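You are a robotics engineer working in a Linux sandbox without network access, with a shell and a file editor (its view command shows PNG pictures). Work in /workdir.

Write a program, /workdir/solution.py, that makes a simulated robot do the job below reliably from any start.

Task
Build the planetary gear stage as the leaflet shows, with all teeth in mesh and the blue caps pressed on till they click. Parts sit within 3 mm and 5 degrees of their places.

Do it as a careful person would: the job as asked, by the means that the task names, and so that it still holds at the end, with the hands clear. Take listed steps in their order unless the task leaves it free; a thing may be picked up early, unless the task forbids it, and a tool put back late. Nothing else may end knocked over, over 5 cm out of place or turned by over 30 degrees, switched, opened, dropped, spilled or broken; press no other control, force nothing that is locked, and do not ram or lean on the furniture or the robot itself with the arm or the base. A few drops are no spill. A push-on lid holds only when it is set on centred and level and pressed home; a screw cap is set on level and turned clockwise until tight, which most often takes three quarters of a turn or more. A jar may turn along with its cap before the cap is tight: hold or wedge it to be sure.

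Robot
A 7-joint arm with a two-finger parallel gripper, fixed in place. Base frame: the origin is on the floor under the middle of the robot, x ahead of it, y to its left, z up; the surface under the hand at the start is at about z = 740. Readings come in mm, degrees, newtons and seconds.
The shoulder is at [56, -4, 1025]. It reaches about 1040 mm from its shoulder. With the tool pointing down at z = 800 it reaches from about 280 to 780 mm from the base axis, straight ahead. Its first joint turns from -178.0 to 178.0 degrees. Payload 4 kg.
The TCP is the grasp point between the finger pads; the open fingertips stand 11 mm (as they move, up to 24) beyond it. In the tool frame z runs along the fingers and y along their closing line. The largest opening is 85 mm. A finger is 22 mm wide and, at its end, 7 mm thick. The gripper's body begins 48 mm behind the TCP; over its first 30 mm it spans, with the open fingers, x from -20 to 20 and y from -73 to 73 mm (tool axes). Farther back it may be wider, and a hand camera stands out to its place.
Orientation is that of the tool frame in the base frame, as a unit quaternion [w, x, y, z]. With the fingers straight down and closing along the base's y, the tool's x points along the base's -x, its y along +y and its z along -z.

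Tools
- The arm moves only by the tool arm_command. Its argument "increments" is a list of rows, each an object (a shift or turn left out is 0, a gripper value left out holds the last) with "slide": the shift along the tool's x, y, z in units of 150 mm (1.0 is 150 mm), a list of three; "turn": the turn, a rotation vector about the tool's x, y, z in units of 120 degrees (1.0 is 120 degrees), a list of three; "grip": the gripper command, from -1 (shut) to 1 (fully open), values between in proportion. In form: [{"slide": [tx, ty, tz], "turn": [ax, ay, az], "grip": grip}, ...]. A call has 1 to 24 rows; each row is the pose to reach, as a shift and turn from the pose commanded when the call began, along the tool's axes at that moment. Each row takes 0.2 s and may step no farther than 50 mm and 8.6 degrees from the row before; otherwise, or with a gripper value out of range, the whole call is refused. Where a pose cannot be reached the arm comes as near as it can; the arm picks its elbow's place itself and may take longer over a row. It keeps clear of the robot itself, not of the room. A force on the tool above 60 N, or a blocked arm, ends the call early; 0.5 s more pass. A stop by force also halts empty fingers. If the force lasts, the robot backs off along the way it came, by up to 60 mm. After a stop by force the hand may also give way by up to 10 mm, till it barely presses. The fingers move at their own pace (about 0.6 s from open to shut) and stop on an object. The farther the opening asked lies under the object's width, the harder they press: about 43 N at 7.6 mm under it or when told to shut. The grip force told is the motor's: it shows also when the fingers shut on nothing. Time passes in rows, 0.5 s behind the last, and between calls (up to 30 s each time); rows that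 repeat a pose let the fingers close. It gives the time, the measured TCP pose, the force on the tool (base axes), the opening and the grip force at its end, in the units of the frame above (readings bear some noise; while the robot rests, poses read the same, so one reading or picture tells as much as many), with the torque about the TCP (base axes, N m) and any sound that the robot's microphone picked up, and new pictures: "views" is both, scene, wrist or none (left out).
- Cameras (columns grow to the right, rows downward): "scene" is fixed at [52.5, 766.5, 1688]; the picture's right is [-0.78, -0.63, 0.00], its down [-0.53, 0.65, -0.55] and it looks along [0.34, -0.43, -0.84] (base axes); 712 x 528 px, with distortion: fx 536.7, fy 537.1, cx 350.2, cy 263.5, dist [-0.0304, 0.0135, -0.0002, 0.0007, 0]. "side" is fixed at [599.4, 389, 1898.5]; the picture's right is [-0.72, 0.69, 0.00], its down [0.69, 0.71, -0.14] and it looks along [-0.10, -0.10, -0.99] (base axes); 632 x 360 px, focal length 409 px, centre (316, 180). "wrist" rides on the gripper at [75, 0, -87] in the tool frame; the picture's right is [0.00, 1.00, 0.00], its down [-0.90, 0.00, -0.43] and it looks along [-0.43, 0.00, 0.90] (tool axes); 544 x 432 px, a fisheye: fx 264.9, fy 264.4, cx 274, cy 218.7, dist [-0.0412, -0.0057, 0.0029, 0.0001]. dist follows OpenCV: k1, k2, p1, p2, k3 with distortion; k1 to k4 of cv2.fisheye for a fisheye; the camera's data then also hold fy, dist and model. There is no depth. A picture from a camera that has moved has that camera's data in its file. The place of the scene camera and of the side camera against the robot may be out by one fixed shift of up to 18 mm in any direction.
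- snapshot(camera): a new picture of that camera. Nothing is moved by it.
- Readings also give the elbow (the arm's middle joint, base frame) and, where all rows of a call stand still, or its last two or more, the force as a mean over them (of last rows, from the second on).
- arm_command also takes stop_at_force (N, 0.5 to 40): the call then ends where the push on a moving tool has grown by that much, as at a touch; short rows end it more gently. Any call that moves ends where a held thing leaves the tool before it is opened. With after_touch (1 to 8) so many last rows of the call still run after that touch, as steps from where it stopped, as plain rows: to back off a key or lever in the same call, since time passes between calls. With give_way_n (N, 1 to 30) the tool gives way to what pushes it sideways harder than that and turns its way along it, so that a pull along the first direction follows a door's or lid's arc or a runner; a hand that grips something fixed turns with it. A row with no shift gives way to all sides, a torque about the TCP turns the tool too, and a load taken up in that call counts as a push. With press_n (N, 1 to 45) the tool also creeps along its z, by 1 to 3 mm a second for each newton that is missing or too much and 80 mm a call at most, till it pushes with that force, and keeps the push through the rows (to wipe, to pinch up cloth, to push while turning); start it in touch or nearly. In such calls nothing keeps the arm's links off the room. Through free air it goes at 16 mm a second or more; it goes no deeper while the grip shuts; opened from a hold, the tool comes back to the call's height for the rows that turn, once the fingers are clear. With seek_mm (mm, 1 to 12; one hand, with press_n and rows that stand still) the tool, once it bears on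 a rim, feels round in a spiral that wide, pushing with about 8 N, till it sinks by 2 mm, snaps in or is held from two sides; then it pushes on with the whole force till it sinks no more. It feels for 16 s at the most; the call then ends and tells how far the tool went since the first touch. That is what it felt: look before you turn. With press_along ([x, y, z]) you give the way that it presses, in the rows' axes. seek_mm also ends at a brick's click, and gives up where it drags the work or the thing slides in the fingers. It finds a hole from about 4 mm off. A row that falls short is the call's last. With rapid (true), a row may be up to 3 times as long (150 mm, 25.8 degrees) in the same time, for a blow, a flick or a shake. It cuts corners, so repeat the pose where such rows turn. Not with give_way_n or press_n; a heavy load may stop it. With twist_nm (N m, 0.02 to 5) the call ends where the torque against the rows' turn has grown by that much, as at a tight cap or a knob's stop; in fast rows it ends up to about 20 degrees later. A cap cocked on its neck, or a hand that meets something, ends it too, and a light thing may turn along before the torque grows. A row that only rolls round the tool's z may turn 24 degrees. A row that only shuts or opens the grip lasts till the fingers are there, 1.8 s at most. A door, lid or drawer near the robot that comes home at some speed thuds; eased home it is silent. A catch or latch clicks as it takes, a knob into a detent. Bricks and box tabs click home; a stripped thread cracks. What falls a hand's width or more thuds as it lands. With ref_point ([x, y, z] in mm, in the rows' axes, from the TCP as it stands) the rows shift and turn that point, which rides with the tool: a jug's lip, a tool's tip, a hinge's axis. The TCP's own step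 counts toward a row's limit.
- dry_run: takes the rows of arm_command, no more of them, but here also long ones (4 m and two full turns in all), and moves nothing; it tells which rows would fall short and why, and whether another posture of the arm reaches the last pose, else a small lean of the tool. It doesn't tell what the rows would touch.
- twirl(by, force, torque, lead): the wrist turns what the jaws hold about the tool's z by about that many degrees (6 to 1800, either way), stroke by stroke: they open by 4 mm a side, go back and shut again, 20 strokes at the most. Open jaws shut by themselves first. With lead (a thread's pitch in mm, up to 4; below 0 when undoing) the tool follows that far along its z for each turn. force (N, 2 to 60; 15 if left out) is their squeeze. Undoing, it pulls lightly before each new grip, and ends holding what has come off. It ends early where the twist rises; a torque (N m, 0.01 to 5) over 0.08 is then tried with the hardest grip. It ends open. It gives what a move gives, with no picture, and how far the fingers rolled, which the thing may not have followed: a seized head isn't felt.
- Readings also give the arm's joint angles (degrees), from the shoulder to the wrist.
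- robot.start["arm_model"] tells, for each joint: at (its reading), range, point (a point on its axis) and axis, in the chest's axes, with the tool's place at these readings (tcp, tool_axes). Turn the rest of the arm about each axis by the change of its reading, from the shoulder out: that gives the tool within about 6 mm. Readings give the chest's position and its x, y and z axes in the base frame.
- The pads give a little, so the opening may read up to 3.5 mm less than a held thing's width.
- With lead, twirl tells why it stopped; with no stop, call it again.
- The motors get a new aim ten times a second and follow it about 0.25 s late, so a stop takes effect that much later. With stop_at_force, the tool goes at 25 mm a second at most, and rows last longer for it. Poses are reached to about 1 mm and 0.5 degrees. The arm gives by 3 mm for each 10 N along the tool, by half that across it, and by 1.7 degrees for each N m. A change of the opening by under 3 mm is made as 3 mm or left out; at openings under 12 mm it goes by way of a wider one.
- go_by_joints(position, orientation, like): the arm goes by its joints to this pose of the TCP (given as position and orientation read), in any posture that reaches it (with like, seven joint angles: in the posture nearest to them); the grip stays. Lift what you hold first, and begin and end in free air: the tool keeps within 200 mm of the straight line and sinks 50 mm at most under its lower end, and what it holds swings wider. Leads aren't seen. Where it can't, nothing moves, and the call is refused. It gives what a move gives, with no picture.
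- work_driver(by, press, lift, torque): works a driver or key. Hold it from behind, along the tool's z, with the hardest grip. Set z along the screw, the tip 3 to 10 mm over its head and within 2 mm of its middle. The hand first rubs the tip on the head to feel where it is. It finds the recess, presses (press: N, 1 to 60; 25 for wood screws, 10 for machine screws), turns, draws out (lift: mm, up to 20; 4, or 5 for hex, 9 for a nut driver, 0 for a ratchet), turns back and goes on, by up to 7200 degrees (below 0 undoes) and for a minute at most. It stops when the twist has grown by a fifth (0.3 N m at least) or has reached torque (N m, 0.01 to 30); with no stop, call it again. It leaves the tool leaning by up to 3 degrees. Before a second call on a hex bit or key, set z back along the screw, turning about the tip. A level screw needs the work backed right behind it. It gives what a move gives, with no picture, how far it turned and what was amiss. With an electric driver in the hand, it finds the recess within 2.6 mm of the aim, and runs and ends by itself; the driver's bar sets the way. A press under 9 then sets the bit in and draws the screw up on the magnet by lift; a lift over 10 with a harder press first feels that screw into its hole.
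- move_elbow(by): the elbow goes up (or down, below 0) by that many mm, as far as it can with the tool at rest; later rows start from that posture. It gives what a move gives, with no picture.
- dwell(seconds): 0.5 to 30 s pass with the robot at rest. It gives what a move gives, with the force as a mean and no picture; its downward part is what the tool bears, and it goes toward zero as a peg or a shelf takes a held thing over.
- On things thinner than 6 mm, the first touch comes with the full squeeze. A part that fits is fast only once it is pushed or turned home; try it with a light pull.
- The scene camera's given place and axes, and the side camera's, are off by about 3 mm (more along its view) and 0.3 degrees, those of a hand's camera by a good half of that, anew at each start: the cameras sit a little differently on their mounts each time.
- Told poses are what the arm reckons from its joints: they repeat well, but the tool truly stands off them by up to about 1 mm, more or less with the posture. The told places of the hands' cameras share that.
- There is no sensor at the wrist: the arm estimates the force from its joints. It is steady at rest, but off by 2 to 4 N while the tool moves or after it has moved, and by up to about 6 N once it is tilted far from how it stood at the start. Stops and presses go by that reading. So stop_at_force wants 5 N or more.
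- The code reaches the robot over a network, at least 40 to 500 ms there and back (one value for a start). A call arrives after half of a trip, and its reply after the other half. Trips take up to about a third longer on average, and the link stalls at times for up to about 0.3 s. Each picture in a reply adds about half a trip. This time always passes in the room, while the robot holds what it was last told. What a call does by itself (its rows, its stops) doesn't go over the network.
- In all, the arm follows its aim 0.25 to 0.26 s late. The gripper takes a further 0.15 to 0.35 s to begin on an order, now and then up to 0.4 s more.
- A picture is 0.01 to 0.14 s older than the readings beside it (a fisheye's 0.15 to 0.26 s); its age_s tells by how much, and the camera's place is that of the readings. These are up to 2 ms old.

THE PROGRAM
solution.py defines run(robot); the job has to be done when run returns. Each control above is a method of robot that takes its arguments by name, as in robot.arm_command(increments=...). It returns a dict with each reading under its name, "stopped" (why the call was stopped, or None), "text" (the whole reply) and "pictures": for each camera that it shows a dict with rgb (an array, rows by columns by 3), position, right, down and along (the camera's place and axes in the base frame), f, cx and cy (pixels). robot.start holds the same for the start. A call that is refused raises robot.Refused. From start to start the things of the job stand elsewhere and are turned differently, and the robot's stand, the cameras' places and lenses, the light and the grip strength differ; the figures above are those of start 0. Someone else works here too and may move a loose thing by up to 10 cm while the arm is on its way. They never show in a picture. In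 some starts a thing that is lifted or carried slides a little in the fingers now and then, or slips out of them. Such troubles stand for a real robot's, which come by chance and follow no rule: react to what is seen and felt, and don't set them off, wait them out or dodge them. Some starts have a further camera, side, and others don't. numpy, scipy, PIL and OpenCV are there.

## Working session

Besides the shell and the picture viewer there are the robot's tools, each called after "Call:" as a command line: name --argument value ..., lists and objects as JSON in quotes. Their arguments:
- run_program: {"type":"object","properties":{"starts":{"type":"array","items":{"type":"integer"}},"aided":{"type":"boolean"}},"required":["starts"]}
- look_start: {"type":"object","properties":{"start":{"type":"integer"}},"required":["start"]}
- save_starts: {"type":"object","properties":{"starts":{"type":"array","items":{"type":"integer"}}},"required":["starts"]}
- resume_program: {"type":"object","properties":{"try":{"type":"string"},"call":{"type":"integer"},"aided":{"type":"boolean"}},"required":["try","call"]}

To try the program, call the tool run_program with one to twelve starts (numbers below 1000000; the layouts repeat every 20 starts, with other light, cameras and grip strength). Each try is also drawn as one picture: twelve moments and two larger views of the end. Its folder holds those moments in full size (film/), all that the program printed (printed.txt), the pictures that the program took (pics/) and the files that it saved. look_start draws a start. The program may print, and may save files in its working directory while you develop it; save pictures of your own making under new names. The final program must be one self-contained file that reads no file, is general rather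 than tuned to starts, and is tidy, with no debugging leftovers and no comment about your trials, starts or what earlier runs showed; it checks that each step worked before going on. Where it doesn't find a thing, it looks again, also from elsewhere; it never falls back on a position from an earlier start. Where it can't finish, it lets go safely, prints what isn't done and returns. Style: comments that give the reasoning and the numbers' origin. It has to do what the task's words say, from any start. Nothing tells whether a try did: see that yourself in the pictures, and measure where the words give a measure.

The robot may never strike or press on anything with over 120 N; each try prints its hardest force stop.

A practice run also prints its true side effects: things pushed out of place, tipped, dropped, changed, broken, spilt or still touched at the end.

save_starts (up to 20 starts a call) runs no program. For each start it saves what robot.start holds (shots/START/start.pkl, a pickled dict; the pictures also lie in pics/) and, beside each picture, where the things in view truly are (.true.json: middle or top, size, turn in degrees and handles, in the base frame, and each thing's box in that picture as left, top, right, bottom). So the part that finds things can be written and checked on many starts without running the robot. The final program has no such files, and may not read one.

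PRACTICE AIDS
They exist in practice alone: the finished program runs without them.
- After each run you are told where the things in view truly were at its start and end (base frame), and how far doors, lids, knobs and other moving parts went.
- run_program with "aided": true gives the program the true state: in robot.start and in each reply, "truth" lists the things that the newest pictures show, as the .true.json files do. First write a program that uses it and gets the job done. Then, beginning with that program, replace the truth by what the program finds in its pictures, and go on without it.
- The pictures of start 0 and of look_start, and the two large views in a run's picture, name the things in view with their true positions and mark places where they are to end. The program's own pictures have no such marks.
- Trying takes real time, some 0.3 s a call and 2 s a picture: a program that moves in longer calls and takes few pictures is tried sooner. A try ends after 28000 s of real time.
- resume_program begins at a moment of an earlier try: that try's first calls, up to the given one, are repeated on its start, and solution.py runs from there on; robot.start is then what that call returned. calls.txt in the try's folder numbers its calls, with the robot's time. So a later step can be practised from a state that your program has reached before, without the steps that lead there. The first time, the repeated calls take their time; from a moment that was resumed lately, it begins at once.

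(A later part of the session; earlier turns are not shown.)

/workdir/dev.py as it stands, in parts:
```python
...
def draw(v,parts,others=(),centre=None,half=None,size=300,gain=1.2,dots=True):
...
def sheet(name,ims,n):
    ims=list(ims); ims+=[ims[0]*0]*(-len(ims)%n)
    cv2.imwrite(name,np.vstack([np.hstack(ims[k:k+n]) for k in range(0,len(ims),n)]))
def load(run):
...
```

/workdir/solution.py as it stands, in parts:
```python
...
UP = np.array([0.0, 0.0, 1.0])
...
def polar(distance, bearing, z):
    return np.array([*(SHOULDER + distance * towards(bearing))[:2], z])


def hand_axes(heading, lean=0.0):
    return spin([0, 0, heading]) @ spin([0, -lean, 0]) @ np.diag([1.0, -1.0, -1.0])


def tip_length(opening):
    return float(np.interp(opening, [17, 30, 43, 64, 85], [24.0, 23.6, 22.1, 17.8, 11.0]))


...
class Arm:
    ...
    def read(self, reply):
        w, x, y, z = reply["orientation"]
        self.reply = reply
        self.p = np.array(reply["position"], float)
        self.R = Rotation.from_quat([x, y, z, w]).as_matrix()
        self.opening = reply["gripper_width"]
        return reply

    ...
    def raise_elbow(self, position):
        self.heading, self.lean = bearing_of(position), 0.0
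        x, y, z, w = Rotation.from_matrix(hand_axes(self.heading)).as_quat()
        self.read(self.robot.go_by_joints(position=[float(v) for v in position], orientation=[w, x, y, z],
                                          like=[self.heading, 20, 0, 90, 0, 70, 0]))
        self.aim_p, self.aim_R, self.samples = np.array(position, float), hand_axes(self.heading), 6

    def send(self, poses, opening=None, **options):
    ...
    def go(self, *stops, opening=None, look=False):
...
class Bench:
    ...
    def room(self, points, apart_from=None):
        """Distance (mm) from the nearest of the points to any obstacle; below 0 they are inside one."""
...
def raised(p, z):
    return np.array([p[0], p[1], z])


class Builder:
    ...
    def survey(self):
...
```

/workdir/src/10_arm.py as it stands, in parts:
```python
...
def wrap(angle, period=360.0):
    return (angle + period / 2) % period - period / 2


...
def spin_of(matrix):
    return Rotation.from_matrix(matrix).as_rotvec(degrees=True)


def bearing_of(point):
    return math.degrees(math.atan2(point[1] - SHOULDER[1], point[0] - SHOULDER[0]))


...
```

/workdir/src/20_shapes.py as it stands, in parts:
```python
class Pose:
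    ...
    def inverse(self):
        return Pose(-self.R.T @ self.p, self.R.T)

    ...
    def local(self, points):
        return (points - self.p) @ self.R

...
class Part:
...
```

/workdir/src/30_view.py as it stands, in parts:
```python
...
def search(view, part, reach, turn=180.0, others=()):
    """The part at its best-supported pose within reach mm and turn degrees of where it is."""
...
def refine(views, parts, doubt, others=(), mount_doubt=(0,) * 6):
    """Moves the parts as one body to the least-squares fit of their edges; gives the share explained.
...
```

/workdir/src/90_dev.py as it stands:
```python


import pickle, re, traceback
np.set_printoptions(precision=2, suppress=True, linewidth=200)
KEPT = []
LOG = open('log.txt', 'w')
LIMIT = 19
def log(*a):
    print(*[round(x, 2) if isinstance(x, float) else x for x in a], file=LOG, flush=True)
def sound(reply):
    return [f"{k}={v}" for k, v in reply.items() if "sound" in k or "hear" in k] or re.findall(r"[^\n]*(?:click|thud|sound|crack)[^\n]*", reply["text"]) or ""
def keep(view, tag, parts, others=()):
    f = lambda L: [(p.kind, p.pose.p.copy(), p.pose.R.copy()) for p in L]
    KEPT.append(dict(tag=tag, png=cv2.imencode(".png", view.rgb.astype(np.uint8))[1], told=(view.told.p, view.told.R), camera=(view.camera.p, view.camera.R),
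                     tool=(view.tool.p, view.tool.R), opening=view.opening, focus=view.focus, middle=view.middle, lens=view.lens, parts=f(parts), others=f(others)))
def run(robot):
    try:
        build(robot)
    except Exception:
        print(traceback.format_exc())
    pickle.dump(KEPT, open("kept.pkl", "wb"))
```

```bash
cd /workdir && export OMP_NUM_THREADS=1 OPENBLAS_NUM_THREADS=1 && cat > t1.py <<'E'
from dev import *
run=sys.argv[1]
V=load(run)
C=[v for v in V if v.tag=='calib']
nom=C[0].tool.inverse()@C[0].told
for v in C: v.camera=v.tool@nom
car=C[0].parts[0]; car.pose=search(C[0],car,6).pose
share=refine(C,[car],(5,5,1,0,0,5),mount_doubt=(2,2,2,.3,.3,.3))
mount=C[0].tool.inverse()@C[0].camera
print(run,share,mount.p,spin_of(mount.R),car.pose.p)
for v in V:
    if v.tag=='held' and v.opening>5:
        v.camera=v.tool@mount
        p=v.parts[0]; h0=v.tool.inverse()@p.pose
        f=search(v,p,2.5,6); sh=refine([v],[f],(2,2,0,0,0,4))
        g=Part(p.kind,f.pose); refine([v],[g],(2,2,3,0,0,4))
        print(p.kind,v.tool.local(f.pose.p),v.tool.local(g.pose.p)-v.tool.local(f.pose.p),round(f.support,2),round(sh,2),round(wrap(v.tool.yaw-bearing_of(v.tool.p))),v.opening)
E
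python3 t1.py 010_start4; python3 t1.py 010_start11
```

```text
010_start4 0.412226662226662 [ 72.77  -0.29 -86.74] [-19.86 -19.61  88.47] [439.91 368.13 740.18]
bearing [-2.81 -0.76 29.53] [ 0.06  0.   -0.1 ] 0.84 0.82 -36 34.9
sun [-6.79 -0.64 76.54] [ 0.94  0.07 -1.52] 0.89 0.89 0 14.4
sun [-3.11 -0.31 75.4 ] [ 0.44 -0.05 -0.62] 0.71 0.75 -36 14.4
bush [-2.7  -0.84 38.14] [ 0.71 -0.03 -0.97] 0.85 0.82 -77 15.5
bush [-3.17 -0.69 38.5 ] [ 0.33 -0.   -0.46] 0.86 0.86 9 15.8
bush [-2.82 -0.62 38.94] [ 1.04  0.01 -1.4 ] 0.91 0.92 95 15.8
bush [-3.07 -0.71 38.13] [ 0.71  0.01 -1.07] 0.65 0.79 -150 15.5
planet [-2.45 -0.64 39.52] [ 0.55  0.01 -0.72] 0.6 0.65 -77 25.9
planet [-2.6  -0.61 39.86] [ 0.23 -0.04 -0.33] 0.64 0.68 8 25.6
planet [-3.23 -0.86 40.77] [ 0.25  0.   -0.38] 0.79 0.74 95 25.6
planet [-3.39 -0.67 39.68] [ 0.81 -0.01 -1.21] 0.58 0.66 -151 25.6
ring [ -3.76 -59.1   28.62] [-0.35 -0.5   1.88] 0.5 0.34 -31 14.0
plate [-2.59 -0.54 29.83] [ 0.26 -0.02 -0.59] 0.78 0.71 -36 43.9
cap [-2.25 -0.96 28.56] [-0.53  0.06  0.83] 0.34 0.56 -77 17.6
cap [-2.6  -0.96 27.32] [ 0.29 -0.02 -0.48] 0.28 0.56 8 17.6
cap [-3.53 -0.42 27.61] [ 0.37 -0.02 -0.61] 0.37 0.6 95 18.4
cap [-3.35 -0.69 26.94] [-0.71  0.01  1.07] 0.52 0.72 0 18.0
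cap [-3.04 -0.8  27.02] [ 0.09  0.03 -0.14] 0.35 0.46 -150 18.0
bearing [-2.26 -0.77 29.71] [-0.34  0.01  0.55] 0.98 0.95 -36 34.9
hub [-4.33 -0.61 30.55] [-0.31 -0.01  0.47] 0.7 0.61 0 40.0
hub [-2.68 -0.46 28.24] [ 0.25  0.01 -0.4 ] 0.46 0.53 -36 40.0
star [-3.33 -0.75 25.13] [ 0.51  0.   -0.66] 0.84 0.83 -17 39.6
star [-2.66 -0.75 26.53] [ 0.97 -0.05 -1.22] 0.78 0.79 26 39.6
010_start11 0.8458141214376974 [ 74.88   0.26 -85.38] [-20.17 -19.97  88.34] [488.42 306.98 740.47]
bearing [-1.86 -0.09 29.58] [-0.3   0.02  0.47] 0.86 0.78 -24 34.8
bush [-1.9  -0.09 37.27] [ 0.12  0.   -0.18] 0.93 0.94 -65 16.0
bush [-1.31 -0.33 38.13] [ 0.16 -0.   -0.21] 0.84 0.85 20 15.6
bush [-1.71 -0.09 38.2 ] [ 0.94 -0.03 -1.25] 0.88 0.9 107 16.0
bush [-4.59 -0.19 34.47] [-0.97 -0.04  1.46] 0.33 0.45 0 15.6
bush [-1.82 -0.03 37.55] [ 1.21 -0.03 -1.5 ] 0.77 0.72 -158 15.6
planet [-1.4   0.   38.94] [ 0.75  0.01 -1.09] 0.76 0.74 -65 25.2
planet [-1.4  -0.02 38.83] [ 0.55 -0.   -0.72] 0.73 0.71 20 25.2
planet [-1.91 -0.22 39.33] [ 0.59 -0.03 -0.9 ] 0.71 0.78 107 25.6
planet [-1.6  -0.03 24.82] [ 0.61 -0.01 -0.74] 0.96 0.88 0 44.0
planet [-1.51 -0.1  38.86] [ 0.71  0.04 -1.08] 0.67 0.7 -157 26.0
plate [-1.27  0.21 29.92] [ 0.2  -0.02 -0.35] 0.7 0.67 -24 44.0
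cap [-2.26 -0.13 25.7 ] [ 1.17 -0.05 -1.58] 0.47 0.72 0 17.6
cap [-1.86 -0.07 27.42] [ 0.68  0.03 -0.96] 0.46 0.65 -66 17.6
cap [-1.41 -0.1  27.23] [ 0.99 -0.   -1.48] 0.46 0.6 20 17.6
cap [-1.77 -0.06 27.63] [ 0.62 -0.05 -0.86] 0.38 0.53 107 17.6
cap [-1.18 -0.24 27.7 ] [-0.45  0.05  0.63] 0.32 0.55 -157 17.6
bearing [-2.13 -0.06 29.02] [ 0.29 -0.   -0.41] 1.0 0.94 -24 34.8
hub [-2.29 -0.29 28.7 ] [ 0.06  0.02 -0.08] 0.6 0.54 -24 40.0
star [-2.11 -0.21 25.96] [-0.16 -0.01  0.22] 0.84 0.88 -21 39.6
```

```bash
cd /workdir && export OMP_NUM_THREADS=1 OPENBLAS_NUM_THREADS=1 && grep -h calib runs/010_*/log.txt; cat > t1.py <<'E'
from dev import *
for run in ['010_start4','010_start8','010_start11','010_start14','010_start16','010_start17']:
    V=load(run)
    C=[v for v in V if v.tag=='calib']
    nom=C[0].tool.inverse()@C[0].told
    for v in C: v.camera=v.tool@nom
    car=C[0].parts[0]; p0=car.pose; f=search(C[0],car,6); car.pose=f.pose
    share=refine(C,[car],(5,5,1,0,0,5),mount_doubt=(2,2,2,.3,.3,.3))
    mount=C[0].tool.inverse()@C[0].camera
    print(run,round(f.support,2),round(share,2),nom.p,mount.p,spin_of(mount.R),car.pose.p,round(p0.yaw,1),round(f.pose.yaw,1),round(car.pose.yaw,1))
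    if run=='010_start4': sheet('v/a.png',[draw(v,[car],size=500,half=85) for v in C],3)
E
python3 t1.py
```

```text
calib 0.85 [ 0.31 -1.44  2.24] [-0.24  0.11  0.05] [ 76.62  -0.04 -84.86] [-0.43  0.    0.9 ] [489.59 307.84 740.42] -33.47
calib 0.85 [-0.19 -0.2   3.29] [-0.09  0.23  0.17] [ 72.57  -1.38 -84.62] [-0.43  0.    0.9 ] [526.7  330.76 740.72] -37.71
calib 0.91 [-0.66 -0.54  1.47] [-0.16  0.23  0.12] [ 75.28  -2.38 -85.47] [-0.43  0.01  0.9 ] [597.05 220.34 740.36] -36.02
calib 0.89 [-1.08 -2.93  0.39] [-0.21  0.07  0.08] [ 77.17  -0.39 -85.65] [-0.43  0.    0.9 ] [468.25 337.22 740.5 ] 27.73
calib 0.89 [ 0.21 -2.27  0.17] [0.13 0.22 0.08] [ 75.78  -0.04 -86.2 ] [-0.43  0.    0.9 ] [442.01 369.1  740.3 ] -36.95
calib 0.86 [ 0.53 -1.9  -1.4 ] [-0.29  0.03 -0.02] [ 78.52   0.57 -87.91] [-0.43  0.    0.9 ] [430.55 376.72 739.67] 46.33
010_start4 0.84 0.41 [ 73.81  -0.25 -87.34] [ 72.77  -0.29 -86.74] [-19.86 -19.61  88.47] [439.91 368.13 740.18] -36.7 -36.7 -37.0
010_start8 0.89 0.87 [ 76.2    0.04 -87.46] [ 77.25   0.65 -88.03] [-20.22 -20.18  88.32] [429.85 375.78 739.77] 45.0 46.6 46.3
010_start11 0.86 0.85 [ 76.28  -0.35 -87.51] [ 74.88   0.26 -85.38] [-20.17 -19.97  88.34] [488.42 306.98 740.47] -34.6 -33.1 -33.5
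010_start14 0.87 0.82 [ 73.8   -1.19 -87.68] [ 73.88  -0.22 -84.55] [-20.27 -19.87  88.41] [528.3  330.13 740.89] -38.1 -36.5 -37.6
010_start16 0.89 0.9 [ 75.43  -1.73 -87.04] [ 74.77  -0.58 -86.15] [-20.21 -19.92  88.17] [596.93 219.47 740.52] -36.3 -36.3 -35.8
010_start17 0.87 0.89 [ 74.69   0.69 -87.26] [ 77.25  -1.12 -86.03] [-20.17 -19.98  88.47] [468.1  337.86 740.38] 28.3 26.8 27.7
```

View /workdir/v/a.png

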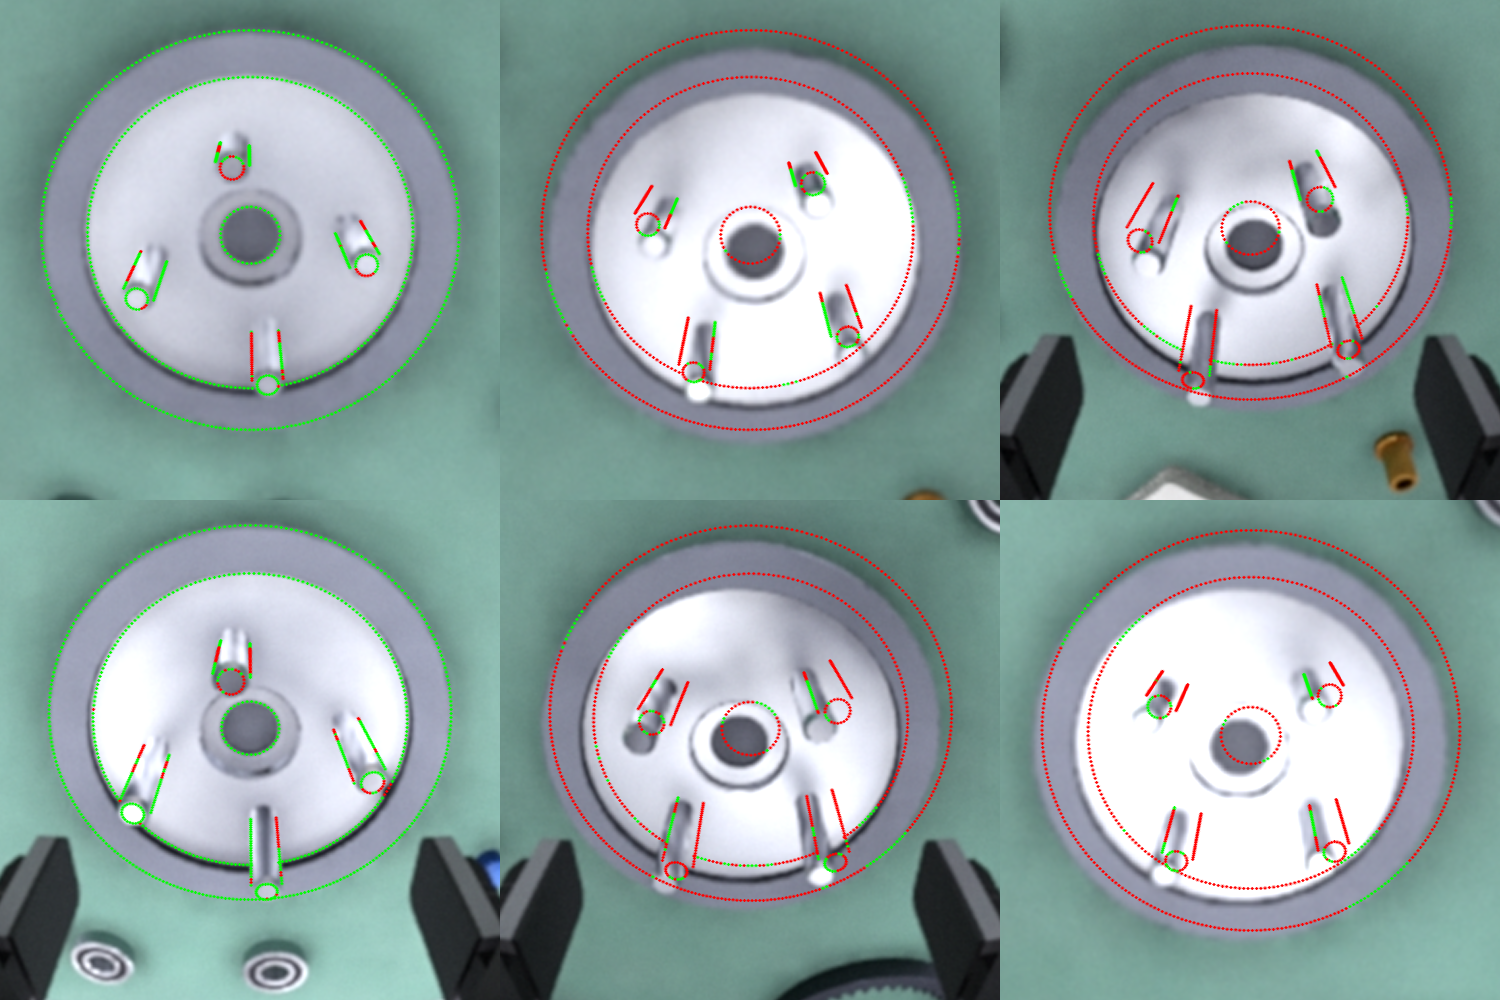

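```bash
cd /workdir && cat > probes/lean.py <<'E'

def build(robot):
    b = Builder(robot); arm = b.arm
    cam = robot.start["pictures"]["scene"]
    arm.raise_elbow(polar(420, bearing_of(arm.p), 1000))
    spot = np.array([610.0, -20.0, 740.0]); bb = bearing_of(spot)
    arm.go((raised(spot, 900), bb, 0), opening=18)
    for turn in (-90, 90):
      for lean in (0, 30, 45, 55, 65, -30, -40, -50) if turn < 0 else (45, -45):
        r = arm.go((raised(spot, 870), bb + turn, lean))
        if r["stopped"] or np.linalg.norm(arm.p - raised(spot, 870)) > 3: log("short", lean, arm.p, r["stopped"]); continue
        arm.go((raised(spot, 830), bb + turn, lean))
        poses = [(raised(spot, z), hand_axes(bb + turn, lean)) for z in np.linspace(826, 742, 22)]
        r = arm.send(poses, stop_at_force=6, views="scene")
        tip = arm.p + tip_length(18) * arm.R[:, 2]
        log("lean", turn, lean, "tcp", round(arm.p[2] - 740, 1), "corner", round(tip[2] - 740 - 11 * abs(math.sin(math.radians(lean))), 1), r["force"], r["wrist_torque"], r["joint angles"], (r["stopped"] or "")[:30])
        arm.go((raised(spot, 870), bb + turn, lean))
      arm.go((raised(spot, 900), bb, 0))
    arm.go((polar(420, 40, 1100), 40, 0))
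    along = np.array(cam["along"]); p = np.array(cam["position"]) + 480 * along
    y = -along; z = np.cross(y, [0, 0, 1.0]); z /= np.linalg.norm(z)
    for sgn in (1, -1):
        R = np.stack([np.cross(y, sgn * z), y, sgn * z], 1); qx, qy, qz, qw = Rotation.from_matrix(R).as_quat()
        try:
            arm.read(robot.go_by_joints(position=(p + 60 * sgn * z).tolist(), orientation=[qw, qx, qy, qz]))
            pic = robot.snapshot(camera="scene")["pictures"]["scene"]
            pickle.dump((pic, arm.p, arm.R), open(f"profile{sgn}.pkl", "wb")); log("profile", sgn)
        except robot.Refused as e:
            log(e)
E
cat src/[0-5]*.py probes/lean.py src/90_dev.py > solution.py; python3 -c "
import json
t=json.load(open('shots/11/pics/000_scene.true.json'))
print([(x['name'][:8],x['centre'][:2]) for x in t['things'] if x['centre'][1]<200])"; grep -n "snap" runs/010_start8/log.txt | cut -c1-150
```

```text
[('sealed b', [433.0, 178.0]), ('sun gear', [527.0, 109.0]), ('bronze p', [595.0, 191.0]), ('bronze p', [840.0, 64.0]), ('bronze p', [749.0, 81.0]), ('red coup', [727.0, 180.0])]
266:  press [-0.26 -0.38 -3.03] [-9.5 -9.4 31.6] ['heard=snap']
281:  lower [-0.96 -0.66  1.84] [-4.2 -3.9  6.7] None ['heard=snap']
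298:  SEEK [-0.8  -2.19 -1.97] stopped in row 6: it sank and bears again, or is held from two sides; the commanded pose is now the measured one ['hear
315:  press [ 0.07 -1.65 -3.3 ] [ -9.7 -12.2  32. ] ['heard=snap']
```

Call:
look_start --start 6

```text
clock: 0.0
position: [459.7, 17.8, 1054.4]
orientation: [0.0, 0.001, 1.0, 0.001]
force: [0.0, 0.0, 0.0]
wrist_torque: [0.0, 0.0, 0.0]
gripper_width: 85.1
gripper_force: 0.1
joint angles: [-46.0, 44.1, -96.0, 88.7, 44.0, 95.0, 132.5]
elbow: [251.0, -215.9, 1331.0]
chest position: [0.1, -0.1, 1024.8]
chest axes: [[1.0, -0.0002, 0.0], [0.0002, 1.0, 0.0], [0.0, 0.0, 1.0]]
pictures: runs/013_start6/pics/000_scene.png, runs/013_start6/pics/000_wrist.png, runs/013_start6/pics/000_side.png
```

View /workdir/runs/013_start6/pics/000_scene.png

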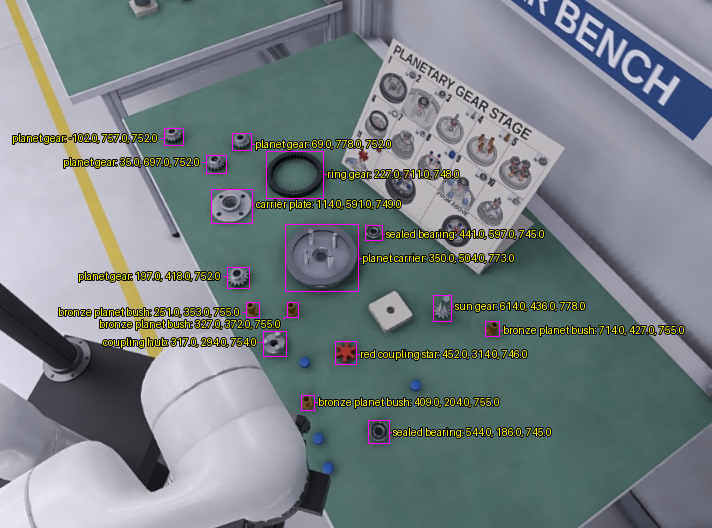

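```bash
cd /workdir && python3 - <<'E'
s=open('probes/lean.py').read()
s=s.replace("""    arm.raise_elbow(polar(420, bearing_of(arm.p), 1000))
    spot = np.array([610.0, -20.0, 740.0]); bb = bearing_of(spot)
""","""    b.survey()
    spot = max((polar(d, a, 740) for d in range(480, 601, 20) for a in range(-60, 120, 3)), key=lambda s: b.bench.room(s[None] - 200 * UP)); bb = bearing_of(spot)
    log(spot, b.bench.room(spot[None]))
""")
open('probes/lean.py','w').write(s)
E
cat src/[0-5]*.py probes/lean.py src/90_dev.py > solution.py
```

```text
(no output)
```

Call:
run_program --starts '[11]'

```text
start 11: the program ran to its end; ended at 177 s after 58 calls; force stops 0; side effects: none; picture: runs/014_start11/film.png
truly, at the start (base frame, mm): planet carrier middle [488.0, 307.0, 773.0], turned 147.0 degrees; sealed bearing middle [433.0, 178.0, 745.0], turned -8.0 degrees; sealed bearing middle [609.0, 378.0, 745.0], turned 67.0 degrees; sun gear middle [527.0, 109.0, 778.0], turned -5.0 degrees; bronze planet bush middle [595.0, 191.0, 755.0], turned -49.0 degrees; planet gear middle [251.0, 493.0, 752.0], turned 114.0 degrees; bronze planet bush middle [840.0, 64.0, 755.0], turned -14.0 degrees; planet gear middle [333.0, 429.0, 752.0], turned -15.0 degrees; bronze planet bush middle [381.0, 234.0, 755.0], turned 43.0 degrees; planet gear middle [319.0, 597.0, 752.0], turned 174.0 degrees; bronze planet bush middle [749.0, 81.0, 755.0], turned -82.0 degrees; planet gear middle [218.0, 707.0, 752.0], turned -172.0 degrees; ring gear middle [414.0, 518.0, 748.0], turned -44.0 degrees; carrier plate middle [269.0, 334.0, 749.0], turned -151.0 degrees; coupling hub middle [564.0, 473.0, 754.0], turned -134.0 degrees; red coupling star middle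 [727.0, 180.0, 746.0], turned 24.0 degrees
truly, at the end (base frame, mm): planet carrier middle [488.0, 307.0, 773.0], turned 147.0 degrees; sealed bearing middle [433.0, 178.0, 745.0], turned -8.0 degrees; sealed bearing middle [609.0, 378.0, 745.0], turned 67.0 degrees; sun gear middle [527.0, 109.0, 778.0], turned -5.0 degrees; bronze planet bush middle [595.0, 191.0, 755.0], turned -49.0 degrees; planet gear middle [251.0, 493.0, 752.0], turned 114.0 degrees; bronze planet bush middle [840.0, 64.0, 755.0], turned -14.0 degrees; planet gear middle [333.0, 429.0, 752.0], turned -15.0 degrees; bronze planet bush middle [381.0, 234.0, 755.0], turned 43.0 degrees; planet gear middle [319.0, 597.0, 752.0], turned 174.0 degrees; bronze planet bush middle [749.0, 81.0, 755.0], turned -82.0 degrees; planet gear middle [218.0, 707.0, 752.0], turned -172.0 degrees; ring gear middle [414.0, 518.0, 748.0], turned -44.0 degrees; carrier plate middle [269.0, 334.0, 749.0], turned -151.0 degrees; coupling hub middle [564.0, 473.0, 754.0], turned -134.0 degrees; red coupling star middle [727.0, 180.0, 746.0], turned 24.0 degrees
```

```bash
cd /workdir && cat runs/014_start11/log.txt | cut -c1-220; ls runs/014_start11
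```

```text
survey 10 bearing:0.99 bush:0.99 bush:0.98 star:0.98 bearing:0.97 plate:0.95 hub:0.95 bush:0.92 sun:0.89 planet:0.89 planet:0.87 planet:0.86 planet:0.85 carrier:0.83 cap:0.83 cap:0.83 cap:0.82 cap:0.82 bush:0.82 ring:0.6
[122.72 596.71 740.  ] 125.47
lean -90 0 tcp 24.1 corner 0.1 [-1.2, -0.2, 1.2] [-0.13, -0.14, -0.05] [89.4, 55.9, 11.3, 71.2, -11.6, 54.1, -82.4] stopped in row 19: the force o
lean -90 30 tcp 26.4 corner 0.1 [-0.5, -0.2, -1.1] [0.01, -0.34, -0.09] [110.1, 63.1, 25.8, 66.6, 7.2, 59.8, -106.4] stopped in row 18: the force o
lean -90 45 tcp 24.8 corner 0.0 [-0.1, 1.3, -0.5] [-0.03, -0.29, -0.21] [117.0, 71.0, 31.3, 60.7, 14.0, 67.4, -114.7] stopped in row 19: the force o
lean -90 55 tcp 22.6 corner -0.1 [1.7, 0.0, 0.3] [0.11, -0.31, -0.16] [120.0, 77.5, 34.4, 55.2, 17.7, 74.0, -118.9] stopped in row 19: the force o
lean -90 65 tcp 19.9 corner -0.2 [-0.3, 0.7, -0.7] [0.23, -0.49, -0.39] [121.4, 84.7, 37.1, 47.9, 20.8, 81.7, -121.3] stopped in row 20: the force o
lean -90 -30 tcp 26.5 corner 0.2 [-1.4, -0.5, 0.4] [-0.08, -0.01, -0.16] [67.4, 61.9, -4.7, 65.4, -27.6, 63.7, -61.1] stopped in row 18: the force o
lean -90 -40 tcp 25.2 corner -0.2 [-0.9, -1.0, -0.8] [-0.16, 0.23, -0.19] [61.6, 66.8, -9.0, 61.2, -31.7, 69.6, -56.2] stopped in row 19: the force o
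lean -90 -50 tcp 23.7 corner -0.1 [0.4, -0.7, -0.5] [-0.1, 0.35, -0.42] [57.2, 72.4, -12.8, 56.7, -35.0, 75.3, -52.8] stopped in row 19: the force o
lean 90 45 tcp 24.6 corner -0.2 [-1.8, 0.6, 0.6] [-0.25, -0.06, -0.3] [44.5, 79.8, -54.0, 58.4, 11.2, 67.2, 100.8] stopped in row 19: the force o
lean 90 -45 tcp 24.8 corner 0.1 [1.6, 1.4, 0.3] [-0.03, -0.05, -0.41] [98.7, 69.5, -12.7, 59.5, 54.3, 80.5, 45.0] stopped in row 19: the force o
it found no way there; nothing moved
it found no way there; nothing moved
calls.txt
film
film.png
kept.pkl
log.txt
pics
printed.txt
solution.py
```

```bash
cd /workdir && ls runs/014_start11/pics/*scene.png | tr '\n' ' '; python3 - <<'E'
import cv2,glob,numpy as np
F=sorted(glob.glob('/workdir/runs/014_start11/pics/*scene.png'))[1:]
ims=[cv2.resize(cv2.imread(f)[200:528,0:460],None,fx=1.15,fy=1.15,interpolation=cv2.INTER_CUBIC) for f in [F[i] for i in (2,4,5,7,8,9)]]
cv2.imwrite('/workdir/v/a.png',np.vstack([np.hstack(ims[:3]),np.hstack(ims[3:])]))
E
```

```text
runs/014_start11/pics/000_scene.png runs/014_start11/pics/023_scene.png runs/014_start11/pics/027_scene.png runs/014_start11/pics/031_scene.png runs/014_start11/pics/035_scene.png runs/014_start11/pics/039_scene.png runs/014_start11/pics/044_scene.png runs/014_start11/pics/048_scene.png runs/014_start11/pics/052_scene.png runs/014_start11/pics/058_scene.png runs/014_start11/pics/062_scene.png 
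```

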